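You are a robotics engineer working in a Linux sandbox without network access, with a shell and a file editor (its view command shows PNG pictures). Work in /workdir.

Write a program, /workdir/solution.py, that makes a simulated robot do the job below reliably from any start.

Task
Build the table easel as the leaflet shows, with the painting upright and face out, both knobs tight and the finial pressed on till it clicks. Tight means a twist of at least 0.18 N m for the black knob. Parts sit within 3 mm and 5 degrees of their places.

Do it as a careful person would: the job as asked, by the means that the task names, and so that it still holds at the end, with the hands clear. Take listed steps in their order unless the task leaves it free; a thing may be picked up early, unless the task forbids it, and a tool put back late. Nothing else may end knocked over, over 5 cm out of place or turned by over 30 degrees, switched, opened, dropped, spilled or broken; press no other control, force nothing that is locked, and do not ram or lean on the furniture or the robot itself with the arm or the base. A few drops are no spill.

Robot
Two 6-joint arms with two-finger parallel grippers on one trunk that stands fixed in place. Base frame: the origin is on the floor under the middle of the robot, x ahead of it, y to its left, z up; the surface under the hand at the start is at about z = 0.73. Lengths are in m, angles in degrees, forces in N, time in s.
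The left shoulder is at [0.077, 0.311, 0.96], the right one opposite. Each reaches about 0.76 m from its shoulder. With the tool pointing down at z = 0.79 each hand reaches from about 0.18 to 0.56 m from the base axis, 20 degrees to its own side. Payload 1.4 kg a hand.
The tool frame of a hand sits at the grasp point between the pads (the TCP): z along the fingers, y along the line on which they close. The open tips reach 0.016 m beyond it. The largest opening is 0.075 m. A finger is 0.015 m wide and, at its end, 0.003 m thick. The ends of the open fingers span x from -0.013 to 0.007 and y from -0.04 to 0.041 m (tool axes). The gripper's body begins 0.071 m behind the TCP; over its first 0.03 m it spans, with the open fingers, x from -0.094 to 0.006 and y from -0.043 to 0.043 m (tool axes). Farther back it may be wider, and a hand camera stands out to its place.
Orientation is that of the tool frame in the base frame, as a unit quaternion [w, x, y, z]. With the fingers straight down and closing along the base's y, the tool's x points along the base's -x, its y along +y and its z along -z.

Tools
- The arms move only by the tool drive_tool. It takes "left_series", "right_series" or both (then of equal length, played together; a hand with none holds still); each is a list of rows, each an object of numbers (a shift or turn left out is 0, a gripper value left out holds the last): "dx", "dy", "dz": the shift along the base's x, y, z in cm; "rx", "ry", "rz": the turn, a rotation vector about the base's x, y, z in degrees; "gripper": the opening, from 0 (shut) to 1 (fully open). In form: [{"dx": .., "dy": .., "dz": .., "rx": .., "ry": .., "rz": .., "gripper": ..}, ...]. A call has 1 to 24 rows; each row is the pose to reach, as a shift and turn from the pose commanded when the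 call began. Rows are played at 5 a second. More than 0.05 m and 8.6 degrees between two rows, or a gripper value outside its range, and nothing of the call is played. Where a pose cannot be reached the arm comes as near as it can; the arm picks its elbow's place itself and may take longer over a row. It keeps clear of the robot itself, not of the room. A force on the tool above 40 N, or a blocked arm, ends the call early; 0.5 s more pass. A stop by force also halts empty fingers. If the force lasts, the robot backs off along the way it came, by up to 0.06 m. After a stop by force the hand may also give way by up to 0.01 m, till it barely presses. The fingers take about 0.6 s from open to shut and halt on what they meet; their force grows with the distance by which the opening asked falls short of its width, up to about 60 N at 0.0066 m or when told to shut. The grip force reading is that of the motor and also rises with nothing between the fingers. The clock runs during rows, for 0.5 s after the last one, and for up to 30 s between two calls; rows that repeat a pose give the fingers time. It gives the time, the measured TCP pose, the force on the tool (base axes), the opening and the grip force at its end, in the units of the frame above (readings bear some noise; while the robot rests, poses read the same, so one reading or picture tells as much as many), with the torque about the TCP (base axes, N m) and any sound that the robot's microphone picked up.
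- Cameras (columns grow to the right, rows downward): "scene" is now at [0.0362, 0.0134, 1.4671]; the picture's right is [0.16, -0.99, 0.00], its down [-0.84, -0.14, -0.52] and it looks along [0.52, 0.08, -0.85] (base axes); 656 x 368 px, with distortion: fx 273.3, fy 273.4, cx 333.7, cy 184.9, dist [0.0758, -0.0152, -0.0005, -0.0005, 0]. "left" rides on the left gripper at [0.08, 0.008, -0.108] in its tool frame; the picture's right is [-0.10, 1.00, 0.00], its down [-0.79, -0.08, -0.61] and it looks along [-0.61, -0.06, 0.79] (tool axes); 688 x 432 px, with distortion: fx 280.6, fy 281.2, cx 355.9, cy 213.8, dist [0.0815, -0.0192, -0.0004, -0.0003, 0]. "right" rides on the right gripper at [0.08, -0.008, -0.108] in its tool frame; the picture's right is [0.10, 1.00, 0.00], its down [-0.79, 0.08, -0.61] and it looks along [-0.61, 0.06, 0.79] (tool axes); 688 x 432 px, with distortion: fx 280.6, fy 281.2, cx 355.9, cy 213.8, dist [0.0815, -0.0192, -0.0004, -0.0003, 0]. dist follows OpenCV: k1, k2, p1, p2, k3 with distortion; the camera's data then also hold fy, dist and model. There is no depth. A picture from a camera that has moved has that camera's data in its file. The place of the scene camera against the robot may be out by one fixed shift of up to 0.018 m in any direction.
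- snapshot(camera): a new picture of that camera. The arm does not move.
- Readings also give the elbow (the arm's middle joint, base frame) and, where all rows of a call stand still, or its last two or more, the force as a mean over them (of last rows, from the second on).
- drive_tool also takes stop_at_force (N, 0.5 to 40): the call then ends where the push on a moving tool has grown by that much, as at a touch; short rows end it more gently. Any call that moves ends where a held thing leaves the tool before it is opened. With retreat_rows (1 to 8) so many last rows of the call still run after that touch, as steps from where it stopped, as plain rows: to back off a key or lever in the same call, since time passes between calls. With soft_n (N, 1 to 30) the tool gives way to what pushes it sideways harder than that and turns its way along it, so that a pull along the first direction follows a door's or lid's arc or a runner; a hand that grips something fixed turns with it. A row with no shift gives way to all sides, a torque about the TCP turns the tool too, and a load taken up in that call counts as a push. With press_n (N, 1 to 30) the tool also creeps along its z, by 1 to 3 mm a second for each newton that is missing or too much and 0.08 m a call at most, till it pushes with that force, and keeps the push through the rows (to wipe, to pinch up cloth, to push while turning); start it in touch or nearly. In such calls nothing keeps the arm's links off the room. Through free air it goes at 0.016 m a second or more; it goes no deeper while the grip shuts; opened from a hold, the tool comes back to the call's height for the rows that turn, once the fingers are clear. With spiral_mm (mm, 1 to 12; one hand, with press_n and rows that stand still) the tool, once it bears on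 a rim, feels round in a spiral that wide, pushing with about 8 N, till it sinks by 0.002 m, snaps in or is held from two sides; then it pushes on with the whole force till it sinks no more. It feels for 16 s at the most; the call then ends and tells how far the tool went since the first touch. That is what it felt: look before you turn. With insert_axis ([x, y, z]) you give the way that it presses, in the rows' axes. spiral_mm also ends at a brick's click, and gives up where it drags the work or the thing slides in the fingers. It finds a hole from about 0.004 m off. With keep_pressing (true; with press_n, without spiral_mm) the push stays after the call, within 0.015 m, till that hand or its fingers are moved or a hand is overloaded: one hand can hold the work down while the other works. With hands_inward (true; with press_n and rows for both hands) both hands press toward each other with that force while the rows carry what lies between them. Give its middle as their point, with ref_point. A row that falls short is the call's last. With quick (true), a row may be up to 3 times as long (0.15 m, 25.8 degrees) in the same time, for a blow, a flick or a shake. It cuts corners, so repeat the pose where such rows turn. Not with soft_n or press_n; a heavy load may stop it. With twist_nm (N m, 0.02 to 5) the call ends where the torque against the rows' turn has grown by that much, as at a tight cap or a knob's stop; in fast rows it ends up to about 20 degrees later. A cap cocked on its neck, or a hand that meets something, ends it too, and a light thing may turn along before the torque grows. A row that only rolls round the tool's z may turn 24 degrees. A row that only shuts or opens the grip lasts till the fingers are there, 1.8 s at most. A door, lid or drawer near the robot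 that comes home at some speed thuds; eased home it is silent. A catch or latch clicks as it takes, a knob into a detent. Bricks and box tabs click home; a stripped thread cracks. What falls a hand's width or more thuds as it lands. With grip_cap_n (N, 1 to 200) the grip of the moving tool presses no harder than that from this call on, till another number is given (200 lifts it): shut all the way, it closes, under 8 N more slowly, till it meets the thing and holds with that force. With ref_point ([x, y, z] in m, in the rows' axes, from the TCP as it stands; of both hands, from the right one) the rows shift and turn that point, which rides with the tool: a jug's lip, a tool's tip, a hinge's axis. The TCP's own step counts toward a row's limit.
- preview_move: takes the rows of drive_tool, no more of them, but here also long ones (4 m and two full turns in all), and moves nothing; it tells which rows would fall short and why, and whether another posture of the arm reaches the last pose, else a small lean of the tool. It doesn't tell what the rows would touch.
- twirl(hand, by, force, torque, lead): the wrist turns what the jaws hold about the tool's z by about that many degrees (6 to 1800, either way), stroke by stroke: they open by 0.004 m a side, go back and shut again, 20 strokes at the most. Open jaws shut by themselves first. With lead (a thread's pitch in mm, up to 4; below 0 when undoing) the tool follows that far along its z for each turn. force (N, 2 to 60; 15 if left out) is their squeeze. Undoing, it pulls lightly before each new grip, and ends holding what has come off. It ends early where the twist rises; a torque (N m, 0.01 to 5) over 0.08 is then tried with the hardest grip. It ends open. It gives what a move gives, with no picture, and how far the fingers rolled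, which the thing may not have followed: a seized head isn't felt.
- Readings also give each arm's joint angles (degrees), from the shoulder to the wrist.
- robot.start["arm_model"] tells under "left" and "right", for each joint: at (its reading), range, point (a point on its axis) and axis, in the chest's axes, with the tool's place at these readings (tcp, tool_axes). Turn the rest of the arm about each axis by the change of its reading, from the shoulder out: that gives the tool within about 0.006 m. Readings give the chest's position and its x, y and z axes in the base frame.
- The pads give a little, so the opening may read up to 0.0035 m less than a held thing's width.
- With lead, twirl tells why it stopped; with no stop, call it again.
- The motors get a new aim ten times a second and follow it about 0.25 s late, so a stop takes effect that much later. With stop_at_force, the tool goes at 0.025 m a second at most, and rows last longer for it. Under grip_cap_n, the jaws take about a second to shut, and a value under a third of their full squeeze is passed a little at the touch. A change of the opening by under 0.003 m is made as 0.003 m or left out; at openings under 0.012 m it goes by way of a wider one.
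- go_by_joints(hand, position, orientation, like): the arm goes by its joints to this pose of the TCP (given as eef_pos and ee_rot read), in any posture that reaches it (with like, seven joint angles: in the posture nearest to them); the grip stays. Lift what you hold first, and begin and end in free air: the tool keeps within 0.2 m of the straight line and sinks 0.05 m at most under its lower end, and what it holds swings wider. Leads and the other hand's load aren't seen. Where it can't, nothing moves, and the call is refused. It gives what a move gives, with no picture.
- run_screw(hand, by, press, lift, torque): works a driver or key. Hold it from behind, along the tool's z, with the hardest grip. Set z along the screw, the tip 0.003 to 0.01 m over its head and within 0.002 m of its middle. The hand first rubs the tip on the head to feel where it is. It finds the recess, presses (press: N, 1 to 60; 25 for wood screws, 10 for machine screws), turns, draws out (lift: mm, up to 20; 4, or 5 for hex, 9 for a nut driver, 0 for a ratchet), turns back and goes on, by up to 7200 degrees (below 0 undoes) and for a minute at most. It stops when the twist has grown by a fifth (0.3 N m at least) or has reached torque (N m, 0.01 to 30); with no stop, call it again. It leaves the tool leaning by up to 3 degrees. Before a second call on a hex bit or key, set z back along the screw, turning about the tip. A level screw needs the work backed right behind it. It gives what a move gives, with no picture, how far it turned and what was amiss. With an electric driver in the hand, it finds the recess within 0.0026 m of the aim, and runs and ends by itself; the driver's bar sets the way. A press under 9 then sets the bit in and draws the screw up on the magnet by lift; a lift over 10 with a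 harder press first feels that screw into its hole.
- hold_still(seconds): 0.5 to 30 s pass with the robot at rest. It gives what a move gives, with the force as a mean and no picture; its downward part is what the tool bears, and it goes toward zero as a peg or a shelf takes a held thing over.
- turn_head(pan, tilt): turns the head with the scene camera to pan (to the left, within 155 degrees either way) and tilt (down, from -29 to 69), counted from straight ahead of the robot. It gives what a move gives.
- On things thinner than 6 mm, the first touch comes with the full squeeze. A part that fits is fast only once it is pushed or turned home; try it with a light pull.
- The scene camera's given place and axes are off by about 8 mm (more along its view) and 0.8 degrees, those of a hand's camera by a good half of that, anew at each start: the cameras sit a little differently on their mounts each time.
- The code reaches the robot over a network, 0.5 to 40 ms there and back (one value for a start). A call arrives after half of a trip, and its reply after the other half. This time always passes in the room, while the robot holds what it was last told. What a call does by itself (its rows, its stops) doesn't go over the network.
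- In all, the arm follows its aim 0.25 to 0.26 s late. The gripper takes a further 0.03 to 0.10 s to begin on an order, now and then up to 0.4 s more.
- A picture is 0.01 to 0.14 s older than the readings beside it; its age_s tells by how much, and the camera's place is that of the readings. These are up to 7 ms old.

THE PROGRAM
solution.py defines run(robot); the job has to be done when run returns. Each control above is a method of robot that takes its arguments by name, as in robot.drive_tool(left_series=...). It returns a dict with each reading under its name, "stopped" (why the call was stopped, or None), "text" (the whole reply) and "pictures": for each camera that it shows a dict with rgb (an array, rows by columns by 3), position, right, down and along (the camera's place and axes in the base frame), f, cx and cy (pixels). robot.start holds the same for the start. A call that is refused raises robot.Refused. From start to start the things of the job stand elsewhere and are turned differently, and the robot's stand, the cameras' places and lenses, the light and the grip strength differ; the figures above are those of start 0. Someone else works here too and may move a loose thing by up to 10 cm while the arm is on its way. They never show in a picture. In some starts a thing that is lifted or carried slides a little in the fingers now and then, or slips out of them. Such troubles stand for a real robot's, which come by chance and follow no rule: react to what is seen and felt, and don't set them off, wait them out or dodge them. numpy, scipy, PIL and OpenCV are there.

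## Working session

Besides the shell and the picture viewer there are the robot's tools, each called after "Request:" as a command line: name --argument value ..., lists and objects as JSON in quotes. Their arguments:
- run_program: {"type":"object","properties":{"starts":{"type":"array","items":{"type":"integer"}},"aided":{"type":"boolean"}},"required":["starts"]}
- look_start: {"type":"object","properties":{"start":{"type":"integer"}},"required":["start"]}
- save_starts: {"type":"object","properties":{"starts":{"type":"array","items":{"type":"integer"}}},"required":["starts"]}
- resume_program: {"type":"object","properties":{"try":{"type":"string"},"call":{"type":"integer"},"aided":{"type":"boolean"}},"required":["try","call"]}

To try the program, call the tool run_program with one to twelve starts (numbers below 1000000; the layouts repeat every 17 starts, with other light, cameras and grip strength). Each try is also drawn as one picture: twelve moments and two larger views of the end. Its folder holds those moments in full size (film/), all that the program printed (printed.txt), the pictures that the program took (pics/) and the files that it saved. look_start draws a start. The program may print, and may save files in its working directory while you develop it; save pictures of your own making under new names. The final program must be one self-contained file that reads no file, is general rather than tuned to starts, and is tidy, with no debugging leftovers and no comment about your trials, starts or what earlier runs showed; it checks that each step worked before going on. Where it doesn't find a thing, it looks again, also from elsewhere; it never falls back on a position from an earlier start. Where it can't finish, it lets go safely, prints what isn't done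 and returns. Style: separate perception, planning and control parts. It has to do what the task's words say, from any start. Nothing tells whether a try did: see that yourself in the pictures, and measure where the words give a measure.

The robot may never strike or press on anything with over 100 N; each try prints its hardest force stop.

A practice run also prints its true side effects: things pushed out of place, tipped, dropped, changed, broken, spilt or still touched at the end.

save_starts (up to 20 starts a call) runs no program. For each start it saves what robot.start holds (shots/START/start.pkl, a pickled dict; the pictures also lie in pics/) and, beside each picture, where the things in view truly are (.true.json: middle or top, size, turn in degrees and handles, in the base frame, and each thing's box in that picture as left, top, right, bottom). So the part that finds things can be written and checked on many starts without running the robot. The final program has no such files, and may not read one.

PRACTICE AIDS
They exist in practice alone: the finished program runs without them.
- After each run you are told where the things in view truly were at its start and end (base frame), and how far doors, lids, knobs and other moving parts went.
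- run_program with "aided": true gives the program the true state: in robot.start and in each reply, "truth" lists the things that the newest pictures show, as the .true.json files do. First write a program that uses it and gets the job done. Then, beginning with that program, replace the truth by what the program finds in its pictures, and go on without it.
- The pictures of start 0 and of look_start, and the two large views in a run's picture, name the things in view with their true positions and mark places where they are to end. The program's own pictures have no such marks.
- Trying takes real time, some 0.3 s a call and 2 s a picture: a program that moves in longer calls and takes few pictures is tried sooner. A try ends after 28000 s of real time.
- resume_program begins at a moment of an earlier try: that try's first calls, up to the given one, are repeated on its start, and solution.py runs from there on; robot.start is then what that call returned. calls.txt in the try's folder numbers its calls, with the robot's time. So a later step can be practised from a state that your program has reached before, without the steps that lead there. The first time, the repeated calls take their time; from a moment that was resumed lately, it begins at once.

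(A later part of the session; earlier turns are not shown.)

```bash
cd /workdir/dev; cat src/l1_skills.py src/l2_scouting.py src/j_routes.py
```

```text
# ======================================================================
# Control, part 2: looking, taking, passing and putting down
# ======================================================================

class Handling:
    def __init__(self, world, rig, planner):
        self.world, self.rig, self.planner = world, rig, planner
        self.attempt = None

    def make_room(self, hand, tools):
        """Takes the other arm away if it is too near to some poses of this one's tool."""
        other = self.world.other(hand)
        if not self.world.held_by(other) and self.planner.in_the_way(hand, tools):
            self.park(other)

    def go(self, hand, posture, opening=None):
        """Takes a hand to a posture; the other arm makes room if it has to."""
        other = self.world.other(hand)
        self.make_room(hand, hand.frames_at(posture)[6:])
        path = self.planner.path(hand, posture)
        if path is None and not self.world.held_by(other):
            self.park(other)
            path = self.planner.path(hand, posture)
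        if path is None:
            raise Setback(f"the {hand.name} arm has no free way")
        self.rig.travel(hand, path, opening)
        self.shake(hand)

    def park(self, hand):
        """Takes a hand out of the way, after the other one if that blocks it."""
        for mover in (hand, self.world.other(hand), hand):
            if np.abs(hand.q - PARKED).max() < 5 * DEG:
                return
            path = self.planner.path(mover, PARKED)
            if path is not None:
                self.rig.travel(mover, path)
                self.shake(mover)

    def shake(self, hand, shift_mm=0.3, turn_deg=0.5):
        """What a hand holds may have shifted a little in its fingers."""
        thing = self.world.held_by(hand)
        if thing:
            self.world.loosen(thing, thing.slipping(shift_mm, turn_deg))

    def close_on(self, hand, thing, tool, width):
        """Grips a part that lies between the fingers, which centre it and square it up."""
        off = step_between(hand.pose, thing.pose @ tool) * (1, 0, 1, 0, 1, 0)
        self.rig.grip(hand, max(0.0, width - thing.kind.squeeze))
        note("  grip", hand.opening, width, self.rig.reply[hand.name + "_finger_force"])  # DEV
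        if not -4.5 * MM < hand.opening - width < 2.5 * MM:
            self.open_and_withdraw(hand, width + 5 * MM)
            raise Missing(thing)
        self.world.put(thing, hand.pose @ nudge(off) @ inverse(tool), np.zeros((6, 6)), hand, hand)
        self.shake(hand, 0.9, 1.6)
        thing.place, thing.width, thing.fast, hand.load = None, width, False, thing.kind.mass

    def stir(self, thing):
        """Whatever lies near a part that is taken or put down may shift a little."""
        for other in self.world.things:
            if other.known and other.parent is None and np.linalg.norm(other.middle - thing.middle) < other.shape.radius + thing.shape.radius:
                self.world.loosen(other, 0.3 ** 2 * other.surprises)

    def observe(self, hand, wanted=()):
        """Updates the belief from a new picture of a hand's camera; gives the view and the merit of each thing in it."""
        view = View(self.world, self.rig.picture(hand.name), hand.camera)
        TRACE.append(("look", hand.name, dump(self.world), [self.world.things.index(t) for t in wanted], self.rig.robot.count))  # DEV
        before = [inverse(view.pose) @ t.pose for t in wanted]  # DEV
        if self.world.doubt(hand.camera, hand)[1, 1] > (0.4 * MM) ** 2:
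            view.match_fingers()
        found = view.check([thing for thing in self.world.things if thing in wanted
                            or thing.known and np.linalg.norm(thing.middle - view.pose[:3, 3]) < 0.4 + thing.shape.radius])
        note("  look", hand.name, "#%d" % self.rig.robot.count, len(found), "bad:", [t.kind.name for t in found if not found[t]], [(t.kind.name, found.get(t) and round(float(found[t]), 2), six(step_between(b, inverse(view.pose) @ t.pose))) for t, b in zip(wanted, before)])  # DEV
        return view, found

    def look(self, hand, wanted=()):
        """Gives those of the wanted things that a new picture shows where they are believed to be."""
        view, found = self.observe(hand, wanted)
        for thing in wanted:
            if thing in found and not (thing.way_round_known or thing.place):
                self.check_way_round(view, thing)
        return {thing for thing in wanted if found.get(thing)}

    def check_way_round(self, view, thing):
        ways, doubt = thing.kind.ways_round, spread(1.5, 1)
        merits = view.merits_at(thing, ways, doubt)
        thing.way_round_known = merits[0] > merits[1:].max(initial=0) + 0.06
        note("  ways", merits.round(2)) if len(ways) > 1 else None  # DEV
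        if merits.max() > max(0.75, merits[0] + 0.06):
            self.world.relabel(thing, ways[merits.argmax()])
            self.world.loosen(thing, doubt)
            self.attempt = None
            raise Setback(f"the {thing.kind.name} is another way round than it seemed")

    def reach(self, hand, goal):
        """Takes the tool along its own axis to a pose; backs off and comes again if it lands too far off."""
        aim = goal
        for tolerance in (1.5 * MM, 2 * MM, 2.5 * MM, math.inf):
            self.rig.line(hand, aim, 0.04)
            miss = step_between(goal, hand.pose)[:3]
            note("  reach", six(step_between(goal, hand.pose)))  # DEV
            if np.linalg.norm(miss * (1, 0.6, 1)) < tolerance:
                break
            aim = aim @ shift(*np.clip(-0.4 * miss, -MM, MM))
            self.rig.line(hand, goal @ shift(z=-16 * MM))

    def seize(self, hand, thing, tool, width):
        """Brings the fingers round a part, looking twice on the way, and shuts them."""
        self.attempt = hand, thing.pose @ tool
        self.go(hand, hand.joints_to_reach(thing.pose @ tool @ shift(z=-BACK_OFF)), self.planner.opening_round(hand, thing, tool, width))
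        for back in (BACK_OFF, 0.6 * BACK_OFF):
            if not thing.parent:
                self.world.loosen(thing, on_a_level(thing.pose, 0.7, 0.5, 0.3, 0.5))
            if not self.look(hand, [thing]):
                raise Missing(thing)
            self.rig.line(hand, thing.pose @ tool @ shift(z=0.4 * BACK_OFF - back))
        self.reach(hand, thing.pose @ tool)
        self.close_on(hand, thing, tool, width)

    def take(self, hand, thing, grasp):
        """Takes a part from where it rests, or from the other hand."""
        giver, held_before = thing.holder, thing.width
        self.seize(hand, thing, grasp.tool[0], grasp.width[0])
        if giver:
            self.open_and_withdraw(giver, held_before)
        else:
            self.stir(thing)
            self.rig.line(hand, shift(*resting(thing.pose, thing.kind).clear) @ hand.pose)
        self.look(hand, [thing])

    def open_and_withdraw(self, hand, width):
        self.rig.grip(hand, width + LEAVING_SLACK)
        hand.load = 0.0
        self.rig.line(hand, self.planner.way_out(hand, BACK_OFF))

    def pass_over(self, thing, route):
        giver = thing.holder
        self.go(giver, giver.joints_to_reach(route.pose @ inverse(thing.local)))
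        self.look(giver, [thing])
        self.take(self.world.other(giver), thing, route.next_grasp)

    def put_down(self, thing, spot):
        hand = thing.holder
        self.attempt = hand, spot @ inverse(thing.local)
        self.make_room(hand, [spot @ inverse(thing.local)])
        self.go(hand, hand.joints_to_reach(shift(z=0.03) @ spot @ inverse(thing.local)))
        self.look(hand, [thing])
        self.rig.line(hand, shift(z=8 * MM) @ spot @ inverse(thing.local))
        self.rig.line(hand, shift(z=-2.5 * MM) @ spot @ inverse(thing.local), 0.02, free=False)
        off = step_between(pose(None, thing.middle), pose(None, thing.middle) @ pose(thing.pose[:3, :3] @ spot[:3, :3].T))
        x, y, _ = thing.middle - apply(spot, thing.shape.middle)
        T = shift(x, y) @ spot @ turn(spot[2, :3] * off[5])
        note("  put down", six(step_between(T, thing.pose)))  # DEV
        self.stir(thing)
        self.world.put(thing, T, on_a_level(T, 2, 2, 0.5, 0.3))
        self.open_and_withdraw(hand, thing.width)
        if not self.look(hand, [thing]):
            raise Missing(thing)

    def shove(self, hand, thing, start, end):
        """Pushes a part aside with the shut fingertips; afterward it has to be found anew."""
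        self.attempt = hand, start
        self.go(hand, hand.joints_to_reach(shift(z=0.03) @ start), 0.0)
        self.look(hand)
        self.rig.line(hand, start, 0.04)
        self.rig.line(hand, end, 0.03, free=False)
        self.rig.line(hand, shift(z=0.03) @ blend(start, end, 0.85), via=[blend(start, end, 0.85)], free=False)
        self.rig.grip(hand, FULL_OPENING / 2)
        self.stir(thing)
        self.attempt = None
        raise Missing(thing, "had to be pushed within reach")

    def bring(self, thing, goal):
        """Gets the part into a hand that can put it at the goal; gives the look-alike pose that it will have there."""
        for _ in range(7):
            _, route = self.planner.easiest([thing], goal)
            note(" route", thing.kind.name, "%.1f" % route.cost, route.hand.name, route.then, *([(route.grasp.tool[0, :3, 3] * 1e3).round(), route.grasp.tool[0, :3, 2].round(2), route.grasp.tool[0, :3, 1].round(2)] if route.grasp else []), route.pose[..., :3, 3].round(3).tolist())  # DEV
            if route.then == "shove":
                self.shove(route.hand, thing, *route.pose)
            elif not thing.holder:
                self.park(self.world.other(route.hand))
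                self.take(route.hand, thing, route.grasp)
            elif route.then == "other hand":
                self.pass_over(thing, route)
            elif route.then == "table":
                self.put_down(thing, route.pose)
            else:
                return route.pose
        raise Setback(f"no way was found to hold the {thing.kind.name} right")
# ======================================================================
# Control, part 3: looking round for things
# ======================================================================

HEAD_POSES = ((0, 58), (18, 52), (-18, 52), (0, 66))


def points_around(places, radius):
    """A grid of points just over the table, within a radius of any of the places."""
    step = min(radius / 3, 0.035)
    grid = np.stack(np.meshgrid(*(np.arange(low, high, step) for low, high in WORK_AREA.T), TABLE_Z + 0.02), -1).reshape(-1, 3)
    near = np.linalg.norm(grid[:, None, :2] - np.array(places)[:, :2], axis=2).min(1) < radius
    return grid[near & (grid[:, 0] > 0.2) & (grid[:, 0] < 0.7)]


class Scouting:
    def __init__(self, handling):
        self.handling, self.world, self.rig, self.planner = handling, handling.world, handling.rig, handling.planner
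        self.finder, self.head_pose, self.surveyed = Finder(self.world), None, False

    @property
    def unknown(self):
        return [thing for thing in self.world.things if not thing.known]

    def head_view(self, head_pose):
        turned, self.head_pose = head_pose != self.head_pose, head_pose
        if turned:
            self.rig.turn_head(*head_pose)
        picture = self.rig.picture("scene")
        if turned:
            self.world.put(self.world.head, picture.stated_pose, spread((10, 10, 13), 0.6))
        return View(self.world, picture, self.world.head)

    def find_flat_things(self):
        """Finds the base, the tray and the board with the head's camera."""
        flat = [thing for thing in self.world.things if thing.kind.lies_flat]
        for head_pose in HEAD_POSES:
            view = self.head_view(head_pose)
            self.finder.find_flat_things(view)
            if all(thing.known for thing in flat):
                return
        raise Setback(f"the {self.unknown[0].kind.name} was not found")

    def look_over(self, points, most):
        """Takes pictures of some points with each free hand, as long as they add enough. Forgets loose parts that are gone."""
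        merits = collections.defaultdict(list)
        for hand in self.world.hands.values():
            for _ in range(0 if self.world.held_by(hand) else most):
                posture, gain = self.planner.best_overview(hand, points, self.finder.shots)
                note("  overview", hand.name, "%.3f" % (gain / len(points)))  # DEV
                if gain < 0.04 * len(points):
                    break
                self.handling.go(hand, posture)
                view, found = self.handling.observe(hand)
                self.finder.keep(view, found)
                for thing in found:
                    merits[thing].append(found[thing])
            self.handling.park(hand)
        for thing in merits:
            if len(merits[thing]) >= 2 and not (any(merits[thing]) or thing.parent or thing.kind.lies_flat):
                self.world.forget(thing)

    def find_parts(self, points):
        """Looks for the missing parts at these points first, then where they seem to be, then everywhere."""
        everywhere = points_around([self.world.origin.pose[:3, 3]], 1.0)
        for count in range(6):
            if not self.unknown:
                return
            self.look_over(points, 3 if count else 5)
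            places = self.finder.find_parts(0.56 if count else 0.62)
            points = points_around(places, 0.04) if places and count % 3 < 2 else everywhere
        if self.unknown:
            raise Setback(f"the {self.unknown[0].kind.name} was not found")

    def park_hands(self):
        for hand in self.world.hands.values():
            self.handling.park(hand)

    def survey(self):
        """Finds all the things of the job, and maps whatever else stands about."""
        self.world.clutter = Clutter(Clutter.limits())
        self.park_hands()
        self.find_flat_things()
        self.world.clutter = Clutter.seen_in(self.finder.shots, self.world.things).raised()
        self.find_parts(points_around([self.world.one(name).middle for name in ("tray", "board")], 0.25))
        self.world.clutter = Clutter.seen_in(self.finder.shots, self.world.things)
        self.finder.shots, self.surveyed = [], True
        checkpoint(self.rig, "surveyed")  # DEV

    def find_again(self, places):
        """Finds the things that were forgotten, beginning round some places. Meanwhile the hands keep well over the table."""
        clutter, self.world.clutter = self.world.clutter, self.world.clutter.raised()
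        try:
            self.find_flat_things()
            self.find_parts(points_around(places, 0.11))
        finally:
            self.world.clutter, self.finder.shots = clutter, []

    def check_base(self):
        """Looks with the head's camera whether the base still stands where it is believed."""
        view, base = self.head_view(self.head_pose or HEAD_POSES[0]), self.world.one("base")
        TRACE.append(("head", dump(self.world), self.rig.robot.count))  # DEV
< truncated lines 291-364 >
...h = np.isfinite(cost), np.zeros(cost.shape, int)
    for k in range(1, 14):
        workable = workable & np.isfinite(np.roll(cost, k, axis=-2))
        length += workable
    return length


def goal_of(step, easel):
    """The berth at which a step's part is let go."""
    out = easel[:3, :3] @ step.out

    def weigh(tools, cost):
        slant = 1 + tools[..., :3, :3] @ unit(TOOL_OFFSET) @ out
        if step.kind.name == "knob":
            length = stroke_lengths(cost)
            return np.where(length >= 4, cost + 10 / np.maximum(length, 1) + slant, np.inf)
        return cost + 3 * slant if step.kind.name in ("peg", "finial") else cost

    return Berth(easel @ step.lifted(0), out * (step.travel + STAND_OFF), LEAVING_SLACK, weigh)


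def room_cost(room):
    return 0.9 * np.exp(-room / (12 * DEG))


def gap_cost(gap):
    return 1.2 * np.exp(-gap / (2.5 * MM))


def cheapest(routes):
    return min((route for route in routes if route), key=lambda route: route.cost, default=None)


class RoutePlanner(MotionPlanner):
    def __init__(self, world):
        super().__init__(world)
        self.failures = []

    def dislike(self, hand, tools):
        """An extra cost for poses of the tool near those at which the hand has failed."""
        cost = np.zeros(len(tools))
        for failed in (tool for who, tool in self.failures if who is hand):
            apart = (tools - failed)[:, :3] / (0.5, 0.5, 0.5, 15 * MM)
            cost += 4 * np.exp(-np.sum(apart ** 2, (1, 2)))
        return np.minimum(cost, 7.5)

    def rate(self, hand, kind, grasps, berth, space, lenient=False):
        """The cost of working at the berth, for each of its poses, each look-alike pose and each grasp."""
        tools = berth.pose[..., None, None, :, :] @ kind.alike()[:, None] @ grasps.tool
        flat, width = tools.reshape(-1, 4, 4), np.broadcast_to(grasps.width, tools.shape[:-2]).ravel()
        stations = berth.stations
        room, gap = np.full((2, len(flat)), np.inf)
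        live = np.arange(len(flat))
        for before, after, _ in stations[:3]:
            postures = hand.rough_joints(before @ flat[live] @ after)
            room[live] = np.minimum(room[live], joint_room(postures))
            live = live[room[live] > (0.5 if lenient else 4) * DEG]
        for every, (before, after, slack) in itertools.product((7, 1), stations):
            for across in np.unique(width[live]):
                some = live[width[live] == across]
                frames = hand.frames_for(before @ flat[some] @ after)
                balls = hand_balls(min(across + slack, FULL_OPENING))[::-every]
                gap[some] = np.minimum(gap[some], space.clearance(arm_balls(frames, balls), 0.012))
            live = live[gap[live] > (-1.5 if lenient else 1.0) * MM]
        cost = np.full(len(flat), np.inf)
        cost[live] = room_cost(room[live]) + gap_cost(gap[live]) + self.dislike(hand, flat[live])
        cost = cost.reshape(tools.shape[:-2])
        return berth.weigh(tools, cost) if berth.weigh else cost

    def takers(self, thing, space):
        """For each hand, the grasps by which it can take the part where it lies, or the one it has."""
        if thing.holder:
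            grasp = Grasps(inverse(thing.local)[None], np.array([thing.width]), np.zeros(1))
            return {hand: grasp.pick(slice(int(hand is thing.holder))) for hand in self.world.hands.values()}
        grasps, alike, found = grasps_of(thing.kind), thing.kind.alike(), {}
        for hand in self.world.hands.values():
            cost = self.rate(hand, thing.kind, grasps, resting(thing.pose, thing.kind), space)
            if np.isfinite(cost).sum() < 40:
                cost = np.minimum(cost, 1.5 + self.rate(hand, thing.kind, grasps, resting(thing.pose, thing.kind, LEAVING_SLACK), space))
            found[hand] = Grasps(alike[cost.argmin(0)] @ grasps.tool, grasps.width, None).costing(grasps.cost + cost.min(0))
        return found

    def opening_round(self, hand, thing, tool, width):
        """How wide to open the fingers for a grasp: less where there is little room."""
        balls = arm_balls(hand.frames_for(thing.pose @ tool), hand_balls(width + TAKING_SLACK))
        return width + (LEAVING_SLACK if self.space(without=thing).clearance(balls) < 0.3 * MM else TAKING_SLACK)

    def finishers(self, kind, goal, space):
        """For each hand, the grasps by which it can put the part at the goal."""
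        if goal.grasps is None:
            grasps = grasps_of(kind)
            goal.grasps = {hand: grasps.costing(grasps.cost + self.rate(hand, kind, grasps, goal, space).min(0))
                           for hand in self.world.hands.values()}
        return goal.grasps

    def direct(self, hand, kind, grasps, goal, space, lenient):
        if not len(grasps):
            return None
        cost = self.rate(hand, kind, grasps, goal, space, lenient) + grasps.cost
        like, best = np.unravel_index(cost.argmin(), cost.shape)
        if np.isfinite(cost.min()):
            return Route(cost.min(), hand, grasps.pick([best]), "goal", goal.pose @ kind.alike()[like])

    @functools.cache
    def meeting_postures(self, hand):
        """Postures that put a hand where the other one can come, too."""
        postures = self.random.uniform(JOINT_LOW, JOINT_HIGH, (400000, 6))
        postures = postures[(joint_room(postures) > 14 * DEG) & (np.abs(postures[:, 0] - 25 * DEG) < 65 * DEG)]
        x, y, z = tool_at(hand.name, postures)[:, :3, 3].T
        return postures[(np.abs(x - 0.4) < 0.16) & (np.abs(y) < 0.25) & (np.abs(z - 1.0) < 0.17)][:2500]

    def by_other_hand(self, giver, kind, gives, takes, space):
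        """The best way to pass the part from one hand to the other."""
        taker, drawn_back = self.world.other(giver), shift(z=-BACK_OFF)
        if not len(gives) or not len(takes):
            return None
        postures = self.meeting_postures(giver)
        postures = postures[space.clearance(arm_balls(giver.frames_at(postures), hand_balls(0.05)[::-3]), 0.05) > 2.5 * LEEWAY]
        tools = giver.frames_at(postures)[:, 6]
        own_room = np.minimum(joint_room(postures), joint_room(giver.rough_joints(tools @ drawn_back)))
        gives, takes = gives.variety(24), takes.variety(60).moved(kind.alike(30 * DEG))
        options = []
        for a, (give, width, cost) in enumerate(zip(gives.tool, gives.width, gives.cost)):
            hand = Space(hand_shapes(give, width + LEAVING_SLACK))
            gap = np.array([hand.clearance(place_balls(takes.tool, hand_balls(across + TAKING_SLACK)), 0.02, table=False)
                            for across in (takes.width.min(), takes.width.max())]).min(0)
            fitting = takes.costing(np.where(gap > 4 * MM, takes.cost + np.exp(-gap / (8 * MM)), np.inf)).variety(10)
            for b, take in enumerate(fitting.tool):
                second = tools @ inverse(give) @ take
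                room = np.minimum(own_room, joint_room(taker.rough_joints(second)))
                live = np.flatnonzero(room > 7 * DEG)
                room = np.minimum(room[live], joint_room(taker.rough_joints(second[live] @ drawn_back)))
                live, room = live[room > 7 * DEG], room[room > 7 * DEG]
                total = cost + fitting.cost[b] + room_cost(room) + 2 * (tools[live, 2, 3] - 0.85) + self.dislike(taker, second[live])
                options += [(total[k], a, fitting.pick([b]), live[k]) for k in np.argsort(total)[:4]]
        for cost, a, take, k in sorted(options, key=lambda option: option[0])[:120]:
            part = tools[k] @ inverse(gives.tool[a])
            frames = taker.frames_for(part @ take.tool @ np.array([np.eye(4), drawn_back]))
            first = Space(arm_shapes(giver.frames_at(postures[k]), gives.width[a])[2:])
            balls = arm_balls(frames, hand_balls(FULL_OPENING))
            if (min(space.clearance(balls, 0.05).min(), space.clearance(place_balls(part, kind.balls), 0.05)) > 2 * LEEWAY
                    and first.clearance(arm_balls(frames, BODY_BALLS)).min() > 12 * MM):
                return Route(cost + 2.0, giver, gives.pick([a]), "other hand", part, take)

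    def there_and_back(self, hand, kind, gives, finishes, space):
        """A way to pass the part to the other hand, so that this one can take it anew."""
        between, routes = grasps_of(kind).variety(40), []
        for k in range(len(between) if len(gives) and len(finishes) else 0):
            back = self.by_other_hand(self.world.other(hand), kind, between.pick([k]), finishes, space)
            there = back and self.by_other_hand(hand, kind, gives, between.pick([k]), space)
            if there:
                there.cost += back.cost
                routes.append(there)
        return cheapest(routes)

    def free_spots(self, kind, space, count):
        """Poses in which the part could lie on the bare table."""
        spots = np.array([shift(x, y, TABLE_Z) @ turn_z(yaw) @ kind.rests[int(rest * kind.steady)] for x, y, yaw, rest in
                          self.random.uniform((0.22, -0.45, 0, 0), (0.52, 0.45, 2 * math.pi, 1), (12 * count, 4))])
        return spots[space.clearance(place_balls(spots, kind.balls), table=False) > 0.02][:count]

    def by_table(self, kind, takers, finishers, space):
        """The best way to put the part down so that it can be taken anew, if possible by one of the finishers."""
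        spots = self.free_spots(kind, space, 30 if kind.is_round else 150)
        if not len(spots):
            return None
        berth, onward, routes = resting(spots, kind), np.full(len(spots), DEAD_END), []
        for hand, grasps in finishers.items():
            if len(grasps):
                grasps = grasps.variety(20)
                onward = np.minimum(onward, (self.rate(hand, kind, grasps, berth, space) + grasps.cost).min((1, 2)))
        for hand, grasps in takers.items():
            if len(grasps):
                grasps = grasps.variety(20)
                cost = self.rate(hand, kind, grasps, berth, space) + grasps.cost + onward[:, None, None]
                spot, like, best = np.unravel_index(cost.argmin(), cost.shape)
                if np.isfinite(cost.min()):
                    routes.append(Route(cost.min() + 1.5, hand, grasps.pick([best]), "table", spots[spot] @ kind.alike()[like]))
        return cheapest(routes)

    def pushes(self, hand, thing, space, count=4000):
        """Pairs of the tool's poses between which the shut fingertips can push at a side of the part."""
        points, normals = apply(thing.pose, thing.shape.skin), thing.shape.skin_normal @ thing.pose[:3, :3].T
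        low, high = points[:, 2].min(), points[:, 2].max()
        sides = np.flatnonzero((np.abs(normals[:, 2]) < 0.5) & (points[:, 2] < min(high - 4 * MM, low + 18 * MM)))
        spot = self.random.choice(sides, count)
        ways = -unit(normals[spot] * (1, 1, 0))
        down = np.c_[self.random.normal(size=(count, 2)) * 0.7, -np.ones(count)]
        starts = frame(down, self.random.normal(size=(count, 3)), points[spot] - 12 * MM * ways) @ inverse(FINGERTIP)
        tools = np.repeat(starts[:, None], 6, 1)
        tools[..., :3, 3] += np.linspace(0, SHOVE + 8 * MM, 6)[:, None] * ways[:, None]
        tools = np.concatenate([shift(z=0.03) @ tools[:, [0, -1]], tools], 1)
        tools = tools[joint_room(hand.rough_joints(tools)).min(1) > 4 * DEG][:400]
        balls = arm_balls(hand.frames_for(tools), hand_balls(0.0))
        gap = np.minimum(space.clearance(balls, 0.01).min(1), Space([(thing.shape, thing.pose)]).clearance(balls[:, [0, 2]], 0.01).min(1))
        return tools[gap > 2.5 * MM][:, [2, -1]]

    def by_shove(self, thing, space):
        """The best way to push a part that no hand can take toward a place where one can."""
        routes, grasps = [], grasps_of(thing.kind).variety(300)
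        for hand in self.world.hands.values():
            pushes = self.pushes(hand, thing, space)
            tips = (pushes @ FINGERTIP)[..., :3, 3]
            for k in distinct(tips.reshape(-1, 6), -self.dislike(hand, pushes[:, 0]), 10 * MM, 25):
                way = unit(tips[k, 1] - tips[k, 0])
                poses = shoved(thing, tips[k, 0] + 12 * MM * way, SHOVE * way)
                gaps = space.clearance(place_balls(shift(z=2 * MM) @ poses, thing.kind.balls), table=False)
                if gaps.min() > min(gaps[0], 0) - 1.5 * MM:
                    cost = self.rate(hand, thing.kind, grasps, resting(poses[-1], thing.kind), space)
                    far = np.linalg.norm(apply(poses[-1], thing.shape.middle) - hand.shoulder.pose[:3, 3])
                    routes.append(Route(2 * DEAD_END + 10 * far - math.log(1 + np.isfinite(cost).sum()), hand, None, "shove", pushes[k]))
        return cheapest(routes)

    def route(self, thing, goal):
        """The best way to get the part from where it is to the goal, or None."""
        kind, space = thing.kind, self.space(without=thing)
        takers = self.takers(thing, space)
        best = cheapest(self.direct(hand, kind, grasps, goal, space, thing.holder is not None) for hand, grasps in takers.items())
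        if best is None or best.cost > (8.5 if thing.holder else 4.5):
            finishers = self.finishers(kind, goal, space)
            best = cheapest([best, self.by_table(kind, takers, finishers, space)] + [
                self.by_other_hand(hand, kind, grasps, finishers[self.world.other(hand)], space)
                for hand, grasps in takers.items() if kind.passable])
            if kind.passable and (best is None or best.cost > DEAD_END):
                best = cheapest([best] + [self.there_and_back(hand, kind, grasps, finishers[hand], space)
                                          for hand, grasps in takers.items()])
            if best is None and not thing.holder and any(map(len, finishers.values())):
                best = self.by_shove(thing, space)
        return best

    def best_finisher(self, thing):
        """The hand that can best work on a part that sits in the easel, the tool's pose in the part's axes, and the width."""
        goal, space = goal_of(thing.place, self.world.one("base").pose @ EASEL), self.space(without=thing)
        best = cheapest(self.direct(hand, thing.kind, grasps_of(thing.kind), goal, space, False) for hand in self.world.hands.values())
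        if best is None:
            raise Setback(f"no hand can reach the {thing.place.name}")
        return best.hand, inverse(goal.pose) @ best.pose @ best.grasp.tool[0], best.grasp.width[0]

    def easiest(self, things, goal):
        """That one of some like parts which is the easiest to get to the goal, and its route."""
        routes = {thing: self.route(thing, goal) for thing in things}
        best = cheapest(routes.values())
        if best is None:
            raise Setback(f"no hand can reach the {things[0].kind.name}")
        return next(thing for thing in things if routes[thing] is best), best
```

```bash
cd /workdir/dev; cat src/c1_parts.py src/c3_steps.py; cat devtail.py r5.py
```

```text
# ======================================================================
# The easel's parts: their shapes, how they rest, and where to grip them
# ======================================================================

TABLE_Z = 0.73
PITCH = 66
# The frame of the easel in that of its base: on top of the beam, z along the bars, -y to the front.
EASEL = shift(0, 7.4 * MM, 47.3 * MM) @ turn_x(-10 * DEG)


def at_mm(x=0.0, y=0.0, z=0.0):
    return shift(x * MM, y * MM, z * MM)


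@dataclass(eq=False)
class Kind:
    """What is known of one kind of part.

    It may be put down in the first `steady` ones of its `rests`. Each grip is (middle in mm, closing axis, width in mm, cost).
    """
    name: str
    shape: Shape
    rests: list = field(default_factory=lambda: [np.eye(4)])
    twins: list = field(default_factory=lambda: [np.eye(4)])
    is_round: bool = False
    grips: list = field(default_factory=list)
    mass: float = 0.0
    steady: int = 1
    squeeze: float = 0.02

    def __post_init__(self):
        self.balls = self.shape.balls()
        self.rests = [self.set_down(rest) for rest in self.rests]

    @property
    def lies_flat(self):
        return self.name in ("base", "tray", "board")

    @property
    def passable(self):
        """Whether two hands can hold it at once."""
        return self.shape.radius > 18 * MM and self.mass < 0.3

    def set_down(self, T):
        """That attitude, with the middle over the origin and the lowest point at z = 0."""
        middle = apply(T, self.shape.middle)
        return shift(-middle[0], -middle[1], -apply(T, self.shape.corners)[:, 2].min()) @ T

    def alike(self, step=15 * DEG):
        """The motions that leave the part looking as it did."""
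        spins = [turn_z(a) for a in np.arange(0, 2 * math.pi - 1e-6, step)] if self.is_round else [np.eye(4)]
        return np.array([twin @ spin for twin in self.twins for spin in spins])

    def ways_round(self):
        """The motions, beginning with none, that leave the part's outline much the same, though not its details."""
        size, heart, ways = np.ptp(self.shape.skin, axis=0), shift(*self.shape.heart), [np.eye(4)]
        for R in Rotation.create_group("O").as_matrix():
            is_new = np.abs(np.array(ways)[:, None, :3, :3] @ self.alike()[:, :3, :3] - R).max((2, 3)).min() > 0.1
            if is_new and np.all(np.abs(R) @ size > 0.7 * size) and not self.lies_flat:
                ways.append(heart @ pose(R) @ inverse(heart))
        return np.array(ways)


def make_base():
    shape = Shape().block(200, 170, 0, 13.6, colour="walnut", ends=(0.3, 0.5), trust=0.6)
    shape.label(rectangle(100.4, 14.3, 13.9, 0, -66), "brass").paint(None, (-53, -76, 10), (53, -56, 15))
    shape.block(188, 42, -42, 0, colour="beech", at=EASEL, ends=(0, 1))
    for x, width in ((-PITCH, 22.4), (0, 26.3), (PITCH, 22.4)):
        shape.slot(width, 16.3, -32, 0, x, at=EASEL, open_ends=(False, True))
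    grips = [(apply(EASEL, (x * MM, 0, -13 * MM)) / MM, EASEL[:3, 1], 42, abs(x) / 25) for x in range(-40, 41, 20)]
    return Kind("base", shape, grips=grips, mass=0.45)


def make_bar(name, width, length, tip_diameter, total):
    shape = Shape().body([rectangle(width - 3, 12.8, 0), rectangle(width, 15.8, 3), rectangle(width, 15.8, length - 6.7),
                          rectangle(width - 6.1, 10, length)], "beech")
    if name == "upright":
        shape.bore(10.3, -7.9, 7.9, at=at_mm(z=54) @ turn_x(90 * DEG))
    shape.lathe([(length, tip_diameter), (total - 1.2, tip_diameter), (total, tip_diameter - 2.4)], ends=(0, 1))
    grips = [((0, 0, z), axis, across, abs(z - 105) / 50)
             for z in range(75, 181, 15) for axis, across in ((X, width), (Y, 16))]
    return Kind(name, shape,
                rests=[turn_x(90 * DEG), turn_y(90 * DEG)], twins=[np.eye(4), turn_z(math.pi)], grips=grips, mass=0.06, steady=2)


def make_peg():
    shape = Shape().lathe([(-24, 6.6), (-22.5, 9.6), (22.5, 9.6), (24, 6.6)], colour="walnut")
    grips = [((0, 0, z), X, 9.7, cost) for z, cost in ((-21, 0.4), (-18, 0), (-14, 0), (0, 0))]
    return Kind("peg", shape, rests=[turn_x(90 * DEG)],
                twins=[np.eye(4), turn_x(math.pi)], is_round=True, grips=grips)


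def make_ledge():
    shape = Shape().block(188, 50, 0, 13.8, y=-8, colour="beech", ends=(1, [1, 1, 1, 0]))
    for x, width in ((-PITCH, 23.2), (0, 27.2), (PITCH, 23.2)):
        shape.slot(width, 17.2, 0, 13.8, x)
    shape.block(188, 6, 13.8, 20.5, y=-30, ends=(0, 1), trust=0.6)
    grips = [((x, -8, 8), Y, 50, abs(x) / 40) for x in range(-60, 61, 20)]
    grips += [((x, -28, 10.3), Z, 20.6, 0.3 + abs(x) / 40) for x in range(-60, 61, 30)]
    grips += [((x, 6, 7), Z, 14, 0.8) for x in (-33, 33)]
    return Kind("ledge", shape,
                rests=[np.eye(4), turn_x(90 * DEG), turn_x(-90 * DEG), turn_x(171 * DEG)], grips=grips, mass=0.08, steady=3)


def make_painting():
    shape = Shape().block(170, 15.7, 0, 110, colour="canvas", ends=(0.3, 1))
    shape.paint(None, (-86, -9, -1), (86, -7.5, 111))
    shape.paint("sky", (-86, -9, 80), (30, -7.5, 108)).paint("field", (-86, -9, 2), (86, -7.5, 32))
    grips = [((x, 0, 99), Y, 16, abs(x) / 50) for x in range(-70, 71, 14)]
    grips += [((x, 0, z), Y, 16, 2.0) for x in (-74, 74) for z in (30, 55, 80)]
    grips += [((x, 0, 11), Y, 16, 2.0) for x in (-40, 0, 40)]
    return Kind("painting", shape,
                rests=[np.eye(4), turn_x(-90 * DEG), turn_x(90 * DEG)], grips=grips, mass=0.06, squeeze=4 * MM)


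def make_holder():
    shape = Shape().block(47.8, 49.8, 0, 13.8, y=-8, colour="walnut", ends=([1, 1, 1, 0], 1)).slot(27.2, 17.2, 0, 13.8)
    shape.block(47.5, 5.8, -5.8, 0, y=-30, ends=(1, 0), trust=0.6)
    grips = [((0, y, 7), X, 48, abs(y + 8) / 30) for y in (-22, -8, 6)]
    grips += [((x, -8, 7), Y, 50, abs(x) / 30) for x in (-12, 0, 12)]
    return Kind("holder", shape,
                rests=[turn_y(math.pi), turn_x(-8 * DEG), turn_x(90 * DEG), turn_y(90 * DEG), turn_y(-90 * DEG)],
                grips=grips, mass=0.02, steady=5)


def make_rail():
    shape = Shape().block(172, 31.9, -6.9, 6.9, colour="beech").slot(27.2, 17.2, -6.9, 6.9)
    shape.bore(7.3, -6.9, 6.9, PITCH).bore(7.3, -6.9, 6.9, -PITCH)
    grips = [((x, 0, 0), Y, 32, x / 40) for x in (0, 20, 40, 60)] + [((x, 0, 0), Z, 14, 1.0) for x in (33,)]
    return Kind("rail", shape, rests=[np.eye(4), turn_x(90 * DEG)],
                twins=[np.eye(4), turn_z(math.pi), turn_x(math.pi), turn_y(math.pi)], grips=grips, mass=0.05)


def make_collar():
    shape = Shape().lathe([(-4.5, 19.9), (4.5, 19.9)], colour="brass").bore(6.7, -4.5, 4.5)
    return Kind("collar", shape, rests=[np.eye(4), turn_x(90 * DEG)],
                twins=[np.eye(4), turn_x(math.pi)], is_round=True,
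                grips=[((0, 0, z), X, 20, z / 5) for z in (0, 1.5, 3)] + [((0, 0, 0), Z, 9, 1.0)], mass=0.02)


def make_knob():
    shape = Shape().lathe([(0, 27.7), (14, 27.7), (15.5, 24.7)], colour="black")
    return Kind("knob", shape, rests=[np.eye(4), turn_x(math.pi), turn_x(90 * DEG)],
                is_round=True, grips=[((0, 0, 8), X, 28, 0), ((0, 0, 8), Z, 16, 1.0)], mass=0.01, steady=2)


def make_finial():
    shape = Shape().lathe([(0, 18), (11.6, 18), (13.9, 13.9)], colour="walnut", ends=(1, 0))
    shape.lathe([(13.9, 13.9), (22, 23.4), (27.2, 23.4), (30.6, 19.7), (36.8, 4.3)], colour="walnut", ends=(0, 1))
    return Kind("finial", shape, rests=[np.eye(4), turn_x(82 * DEG)],
                is_round=True, grips=[((0, 0, 24.5), X, 23.6, 0), ((0, 0, 6), X, 18, 0.2)], mass=0.01, steady=2)


def make_tray():
    shape = Shape().block(300, 290, 0, 5.9, colour="birch", ends=(0.3, 1))
    for y in (-35, 35):
        shape.block(300, 9.8, 5.9, 14, y=y, ends=(0, 1), trust=0.4)
    return Kind("tray", shape, twins=[np.eye(4), turn_z(math.pi)])


def make_board():
    """The fittings board, with the pegs' cradles at -y and the painting's blocks at +x."""
    shape = Shape().block(280, 290, 0, 5.8, colour="birch", ends=(0.3, 1))
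    for x, (side, width, top) in itertools.product((-100, -50), ((-7, 3, 19), (0, 11, 14), (7, 3, 19))):
        shape.block(width, 20, 5.8, top, x + side, -100, trust=0)
    for y, side in itertools.product((-45, 45), (-12, 12)):
        shape.block(6, 20, 5.8, 34, 100 + side, y, trust=0)
    return Kind("board", shape)


KINDS = {kind.name: kind for kind in (
    make_base(), make_bar("upright", 22, 219, 5.8, 250), make_bar("mast", 26, 241, 8, 252), make_peg(), make_ledge(),
    make_painting(), make_holder(), make_rail(), make_collar(), make_knob(), make_finial(), make_tray(), make_board())}
# Where the board's cradles and blocks hold a part.
SEATS = {"peg": [at_mm(x, -100, 19) @ turn_x(90 * DEG) for x in (-100, -50)],
         "painting": [at_mm(100, 0, 6) @ turn_z(side * 90 * DEG) for side in (-1, 1)]}
HOW_MANY = {name: 2 if name in ("upright", "peg", "collar", "knob") else 1 for name in KINDS}


# ======================================================================
# The leaflet: which part goes where, in the easel's axes
# ======================================================================

@dataclass(eq=False)
class Step:
    """A part comes from direction `out`; its `tips` meet the `hosts`, and `travel` later it is let go at `release`."""
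    name: str
    kind: Kind
    place: np.ndarray
    hosts: tuple = ()
    travel: float = 0.0
    tips: np.ndarray = None
    out: np.ndarray = None
    release: np.ndarray = None

    def lifted(self, height):
        return shift(*self.out * height) @ (self.place if self.release is None else self.release)


def leaflet():
    steps = [Step("base", KINDS["base"], inverse(EASEL))]

    def add(name, place, hosts, travel, tips=((0, 0, 0),), out=Z):
        steps.append(Step(name, KINDS[name.split()[-1]], place, tuple(hosts), travel * MM, np.multiply(tips, MM), out))
        return steps[-1]

    sides = {"left": -PITCH, "right": PITCH}
    mast = add("mast", at_mm(z=-32), steps[:1], 32)
    uprights = [add(f"{side} upright", at_mm(x, 0, -32), steps[:1], 32) for side, x in sides.items()]
    for (side, x), upright in zip(sides.items(), uprights):
        add(f"{side} peg", at_mm(x, 0, 22) @ turn_x(-90 * DEG), [upright], 32, [(0, 0, 24)], -Y)
    ledge = add("ledge", at_mm(z=27), uprights, 193, [(x, 0, 0) for x in sides.values()])
    painting = add("painting", at_mm(0, -16, 41), [ledge], 7, [(-85, -8, 0), (85, -8, 0)])
    painting.release = at_mm(0, -25, 41) @ turn_x(10 * DEG) @ at_mm(0, 8, 0)
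    add("holder", at_mm(z=151), [mast], 69)
    add("rail", at_mm(z=194), uprights, 31, [(x, 0, -7) for x in sides.values()])
    for (side, x), upright in zip(sides.items(), uprights):
        add(f"{side} collar", at_mm(x, 0, 205.5), [upright], 17, [(0, 0, -4.5)])
    for (side, x), upright in zip(sides.items(), uprights):
        add(f"{side} knob", at_mm(x, 0, 210), [upright], 8)
    add("finial", at_mm(z=209), [mast], 11)
    return steps


STEPS = leaflet()
import pickle, base64, zlib, time, traceback
np.set_printoptions(precision=2, suppress=True, linewidth=200)
TRACE = []
CLOCK = [0.0]
LOG = [None]
def note(*a): print("%6.1f" % CLOCK[0], *a, flush=True, file=LOG[0])
def six(d): return "[%.1f %.1f %.1f|%.1f %.1f %.1f]" % (*(d[:3] * 1e3), *(d[3:] / DEG))
def dump(w):
    idx = lambda n: None if n is None else w.nodes.index(n)
    return dict(cov=w.cov.copy(), local=[None if n.local is None else n.local.copy() for n in w.nodes], parent=[idx(getattr(n, "parent", None)) for n in w.nodes],
                things=[(None if t.place is None else STEPS.index(t.place), t.width) for t in w.things],
                hands={k: (h.q, h.came_from, h.opening, h.load, dict(h.lens.__dict__)) for k, h in w.hands.items()},
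                fast=[t.fast for t in w.things], clutter=getattr(getattr(w, "clutter", None), "heights", None))
def load(w, d):
    n = len(d["cov"]); w.cov = np.zeros_like(w.cov); w.cov[:n, :n] = d["cov"]
    for n, l, p in zip(w.nodes, d["local"], d["parent"]):
        n.local = l
        if not isinstance(n, Hand): n.parent = None if p is None else w.nodes[p]
    for t, (p, wd) in zip(w.things, d["things"]): t.place, t.width = None if p is None else STEPS[p], wd
    for k, h in w.hands.items():
        h.q, h.came_from, h.opening, h.load, L = d["hands"][k]; h.lens = Lens.__new__(Lens); h.lens.__dict__.update(L)
    for t, f in zip(w.things, d.get("fast", ())): t.fast = f
    if d.get("clutter") is not None: w.clutter = Clutter(d["clutter"])
    return w
class Proxy:
    def __init__(s, r): LOG[0] = open("log.txt", "w"); s._r = r; s.start = r.start; s.Refused = r.Refused; s.count = 0; s.truth = r.start.get("truth")
    def __getattr__(s, k):
        def f(*a, **kw):
            r = getattr(s._r, k)(*a, **kw); s.count += 1; CLOCK[0] = r.get("clock", CLOCK[0])
            if r.get("truth"): s.truth = r["truth"]; TRACE.append(("truth", s.count, r["truth"]))
            snd = [l for l in r.get("text", "").split("\n") if "sound" in l.lower() or "heard" in l.lower() or "click" in l.lower() or "thud" in l.lower()]
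            if snd: note("  SOUND", snd)
            return r
        return f
def checkpoint(rig, tag, **more):
    pickle.dump(dict(world=dump(rig.world), aim={h.name: a for h, a in rig.aim.items()}, trim={h.name: a for h, a in rig.trim.items()}, count=rig.robot.count, **more), open("cp%04d.pkl" % rig.robot.count, "wb"))
    note("CHECKPOINT", rig.robot.count, tag)
def resume(rig):
    d = pickle.loads(zlib.decompress(base64.b64decode(RESUME))); load(rig.world, d["world"]); rig.robot.count = d["count"]
    for k, h in rig.world.hands.items(): rig.aim[h], rig.trim[h] = d["aim"][k], d["trim"][k]
    return d
def save_trace():
    for t in TRACE:
        if t[0] == "look": t[2]["cov"] = t[2]["cov"].astype(np.float64)
        if t[0] == "move": t[7].pop("pictures", None); t[7].pop("truth", None)
    pickle.dump(TRACE, open("trace.pkl", "wb"))
DEPTH = [0]
def _logged(name, describe):
    plain = getattr(World, name)
    def f(w, *a, **k):
        if not DEPTH[0] and getattr(w, "logged", False) and a[0] is not w.lens and "match_loosely" not in [x.name for x in traceback.extract_stack(limit=3)]: TRACE.append(("op", name, w.nodes.index(a[0])) + describe(w, *a, **k))
        DEPTH[0] += 1
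        try: return plain(w, *a, **k)
        finally: DEPTH[0] -= 1
    setattr(World, name, f)
_ix = lambda w, n: None if n is None else w.nodes.index(n)
_logged("put", lambda w, n, T, c, parent=None, tied_to=None: (T if T is None or tied_to is None else inverse(tied_to.pose) @ T, c, _ix(w, parent), _ix(w, tied_to)))
_logged("loosen", lambda w, n, c: (c,))
_logged("relabel", lambda w, n, m: (m,))
_logged("arm_moved", lambda w, n, q, c: (q, c))
def run(robot):
    try:
        job=Job(Proxy(robot));job.world.logged=True
        if RESUME: job.site=resume(job.rig).get('site');job.scouting.surveyed=True
        job.run();checkpoint(job.rig,'end')
        for st in STEPS[1:]:
            t=job.world.at(st)
            if t: note('FINAL',st.name,six(step_between(job.base.pose@EASEL@st.place,t.pose)),'%.1f'%(job.world.misplacement(st)*1e3))
    except Exception: traceback.print_exc(file=__import__('sys').stdout)
    save_trace()
```

```bash
cd /workdir/dev; sed -n 95,114p src/l2_scouting.py; sed -n 1,62p src/j_routes.py; cat src/k_rig.py
```

```text
            self.find_parts(points_around(places, 0.11))
        finally:
            self.world.clutter, self.finder.shots = clutter, []

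    def check_base(self):
        """Looks with the head's camera whether the base still stands where it is believed."""
        view, base = self.head_view(self.head_pose or HEAD_POSES[0]), self.world.one("base")
        TRACE.append(("head", dump(self.world), self.rig.robot.count))  # DEV
        note("  head #%d" % self.rig.robot.count, view.amounts([base])[base].round(), view.merits_at(base, [np.eye(4)], base.surprises))  # DEV
        if not base.holder and view.amounts([base])[base] > 20 and view.merits_at(base, [np.eye(4)], base.surprises)[0] < 0.5:
            raise Missing(base)

    def catch_up(self, places):
        """Makes sure that all things are known; those that were lost were last at these places."""
        if not self.surveyed:
            self.survey()
        elif self.unknown:
            self.find_again(places)
        else:
            self.check_base()
# ======================================================================
# Planning, part 3: which hand takes a part how, and whether it has to change hands
# ======================================================================

BACK_OFF = 40 * MM
STAND_OFF = 22 * MM
TAKING_SLACK = 12 * MM
LEAVING_SLACK = 7 * MM
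DEAD_END = 12.0
SHOVE = 45 * MM
FINGERTIP = shift(z=15 * MM)


@dataclass(eq=False)
class Berth:
    """Where a part is taken or put: its pose (or several), the shift that brings it clear, and extra costs."""
    pose: np.ndarray
    clear: np.ndarray
    slack: float
    weigh: object = None
    grasps: dict = None

    @property
    def stations(self):
        """The tool's way: (motion in the room, motion in its own axes, slack of the fingers). The first three are its ends."""
        count = math.ceil(np.linalg.norm(self.clear) / 0.03)
        return ([(np.eye(4), shift(z=-back), self.slack) for back in (0, BACK_OFF)]
                + [(shift(*self.clear * k / count), np.eye(4), 0.0) for k in range(count, -1, -1)])


@dataclass(eq=False)
class Route:
    """The grasp to begin with, and the part's next pose: its goal, a meeting with the other hand, or the table.

    For a shove, there is no grasp, and the poses are those between which the tool goes.
    """
    cost: float
    hand: Hand
    grasp: Grasps
    then: str
    pose: np.ndarray
    next_grasp: Grasps = None


def resting(T, kind, slack=TAKING_SLACK):
    return Berth(T, Z * (0.045 if kind.name == "painting" else 0.03), slack)


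def shoved(thing, point, way):
    """The poses through which a part goes, roughly, when a point of it is pushed along the table."""
    poses = [thing.pose]
    for k in range(4):
        here = point + k * way / 4
        arm = (here - apply(poses[-1], thing.shape.middle)) * (1, 1, 0)
        angle = np.cross(arm, way / 4)[2] / (arm @ arm + thing.shape.radius ** 2 / 4)
        poses.append(shift(*here + way / 4) @ turn_z(angle) @ shift(*-here) @ poses[-1])
    return np.array(poses)


def stroke_lengths(cost):
    """For each spin of a round part, how many further ones, clockwise, are workable too."""
    workable, length = np.isfinite(cost), np.zeros(cost.shape, int)
# ======================================================================
# Control, part 1: moving the soft arms, and keeping the belief up to date
# ======================================================================

STIFFNESS = np.array([80, 80, 80, 10, 10, 10.0])
FRICTION = np.array([0.3, 0.3, 0.45, 0.75, 0.75, 0.78]) * DEG
FRICTION_PER_NM = np.array([0, 0.125, 0.11, 0.3, 0.8, 0]) * DEG
DROOP = np.array([-0.05, 0.2, -0.3, 0.1, 0, -0.1]) * DEG
ROWS_PER_CALL = 24
ROW_SHIFT, ROW_TURN = 0.047, 8.2 * DEG


def eased(rows):
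    """Fractions of a way that takes that many rows at full speed, with a soft start and stop."""
    k = np.arange(max(2, math.ceil(rows + 2.1)))
    speed = np.minimum(np.minimum(k + 0.6, k[::-1] + 0.4), 2.5)
    return np.cumsum(speed) / speed.sum()


def rows_between(tools, shift_per_row, turn_per_row):
    """How many rows each step along a series of poses takes."""
    steps = inverse(tools[:-1]) @ tools[1:]
    return np.maximum(np.linalg.norm(steps[:, :3, 3], axis=1) / shift_per_row,
                      Rotation.from_matrix(steps[:, :3, :3]).magnitude() / turn_per_row)


def directions(start, postures):
    """For each posture of a series, which way (-1 to 1) each joint is going."""
    way, ways = np.zeros(6), []
    for step in np.diff(np.r_[[start], postures], axis=0):
        way = np.clip(way + step / (0.15 * DEG), -1, 1)
        ways.append(way)
    return np.array(ways)


class Rig:
    """Sends the robot's calls. Each command leads its joint by the friction, which is learnt on the way."""

    def __init__(self, robot, world):
        self.robot, self.world = robot, world
        self.trim = {hand: np.zeros((2, 6)) for hand in world.hands.values()}
        self.clicks = 0
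        self.take_in(robot.start)
        for name, hand in world.hands.items():
            hand.lens = Lens(robot.start["pictures"][name])
        self.aim = {hand: hand.q for hand in world.hands.values()}
        self.adrift = set()

    def take_in(self, reply):
        for name, hand in self.world.hands.items():
            q = joints_for(name, from_quaternion(reply[f"{name}_ee_rot"], reply[f"{name}_eef_pos"]))
            moved = np.zeros(6) if hand.q is None else q - hand.q
            self.world.arm_moved(hand, q, np.clip(hand.came_from + moved / (0.12 * DEG), -1, 1))
            hand.opening = reply[f"{name}_grip_width"]
        self.reply = reply
        self.clicks += bool(re.search("heard.*(snap|click)", reply["text"]))

    def lead(self, hand, postures, ways):
        torques = gravity_torques(hand.name, postures, hand.load)
        sag = (torques - gravity_torques(hand.name, postures)) / STIFFNESS
        up, down = self.trim[hand]
        return ways * (FRICTION + FRICTION_PER_NM * np.abs(torques) + (up - down) / 2) + DROOP + (up + down) / 2 - sag

    def send(self, hand, aims, opening=None, **options):
        """Plays a series of joint commands, in as many rows and calls as it takes."""
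        aims = np.r_[[self.aim[hand]], aims]
        counts = rows_between(tool_at(hand.name, aims), ROW_SHIFT, ROW_TURN).astype(int) + 1
        aims = np.concatenate([np.linspace(a, b, n + 1)[1:] for a, b, n in zip(aims, aims[1:], counts)])
        for part in np.array_split(aims, math.ceil(len(aims) / ROWS_PER_CALL)):
            start, tools = tool_at(hand.name, self.aim[hand]), tool_at(hand.name, part)
            turns = Rotation.from_matrix(tools[:, :3, :3] @ start[:3, :3].T).as_rotvec(degrees=True)
            rows = [dict(zip(("dx", "dy", "dz", "rx", "ry", "rz"), row))
                    for row in np.c_[(tools[:, :3, 3] - start[:3, 3]) * 100, turns].tolist()]
            if opening is not None:
                rows[0]["gripper"] = float(np.clip(opening / FULL_OPENING, 0, 1))
            self.aim[hand] = part[-1]
            self.play(hand, rows, **options)

    def play(self, hand, rows, **options):
        try:
            self.take_in(self.robot.drive_tool(**{f"{hand.name}_series": rows}, **options))
            stop, short = self.reply["stopped"], re.search("out of reach.*", self.reply["text"])
        except self.robot.Refused as refusal:
            stop, short = str(refusal), None
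        if stop or short:
            note("  STOP", hand.name, stop, short and short[0][40:])  # DEV
        for arm in self.aim:
            if stop or (short and arm is hand):
                self.resync(arm)
        held = self.world.held_by(hand)
        if held and "left the tool" in (stop or ""):
            raise Slipped(held)
        if stop or (short and len(rows) > 1):
            raise Stopped(f"the {hand.name} arm was stopped: {stop or short[0]}")

    def follow(self, hand, postures, push=None, free=True, **options):
        """Goes through the postures; `push` is a force and a torque (tool axes) to bear on something meanwhile."""
        if not np.all(np.isfinite(postures)):
            raise Setback(f"the {hand.name} arm cannot reach that far")
        if hand in self.adrift:
            self.resync(hand)
        play, start = hand.local[3], hand.q
        ways = directions(start + hand.came_from * play, postures)
        came_from = np.where(np.abs(ways) > 0.9, ways, hand.came_from)
        postures = postures - came_from * play
        postures, ways = np.r_[[start], postures, postures[-1:]], np.r_[0.7 * ways[1:2], ways, ways[-1:]]
        aims = postures + self.lead(hand, postures, ways)
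        if push is not None:
            aims += np.outer(np.minimum(np.arange(len(aims)) / 3, 1), jacobian(hand.name, postures[-1]).T @ push / STIFFNESS)
        self.send(hand, aims, **options)
        moved = (np.abs(hand.q - start) > 0.25 * DEG) & (np.abs(ways[-1]) > 0.9)
        hand.came_from = np.where(moved, ways[-1], hand.came_from)
        miss = postures[-1] - hand.q
        TRACE.append(("move", hand.name, start, postures, aims, hand.q, free, self.reply))  # DEV
        if free and rows_between(tool_at(hand.name, np.array([postures[-1], hand.q])), 14 * MM, 3.5 * DEG)[0] > 1:
            self.resync(hand)
            passed = np.linalg.norm((postures - hand.q) * JOINT_REACH, axis=1).argmin()
            self.follow(hand, postures[passed::-1][:5], free=False)
            raise Stopped(f"the {hand.name} arm did not get where it was sent")
        if free:
            lesson = 0.35 * np.clip(miss, -0.7 * DEG, 0.7 * DEG) * np.array([ways[-1] > 0.9, ways[-1] < -0.9])
            self.trim[hand] = np.clip(self.trim[hand] + lesson, -0.8 * DEG, 0.8 * DEG)

    def travel(self, hand, path, opening=None):
        """Goes straight from posture to posture."""
        postures = []
        for a, b in zip(np.r_[[hand.q], path], path):
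            fine = np.linspace(a, b, 21)
            rows = np.r_[0, np.cumsum(np.maximum(rows_between(tool_at(hand.name, fine), 0.04, 7 * DEG), np.abs(b - a).max() / (180 * DEG)))]
            postures += [a + t * (b - a) for t in np.interp(eased(rows[-1]) * rows[-1], rows, np.linspace(0, 1, 21))]
        self.follow(hand, np.array(postures), opening=opening)

    def line(self, hand, goal, speed=0.05, via=(), **options):
        """Takes the tool straight to a pose, maybe by way of others."""
        corners, tools = [hand.pose, *via, goal], []
        for a, b, rows in zip(corners, corners[1:], rows_between(np.array(corners), speed / 5, 4 * DEG)):
            tools += [blend(a, b, t) for t in eased(rows)]
        self.follow(hand, hand.joints_to_reach(np.array(tools)), **options)

    def resync(self, hand):
        """Makes the present pose the commanded one, which is not known after a call that ended early."""
        T = tool_at(hand.name, hand.q)
        x, y, z, w = Rotation.from_matrix(T[:3, :3]).as_quat()
        self.aim[hand] = hand.q
        try:
            self.take_in(self.robot.go_by_joints(hand=hand.name, position=T[:3, 3].tolist(), orientation=[w, x, y, z],
                                                 like=list(self.reply[f"{hand.name}_joint angles"])))
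            self.adrift.discard(hand)
        except self.robot.Refused as refusal:
            note("  NO RESYNC", refusal)  # DEV
            self.adrift.add(hand)

    def grip(self, hand, opening):
        self.send(hand, [self.aim[hand]], opening)

    def picture(self, name):
        return Picture(self.robot.snapshot(camera=name)["pictures"][name])

    def turn_head(self, pan, tilt):
        self.take_in(self.robot.turn_head(pan=pan, tilt=tilt))
```

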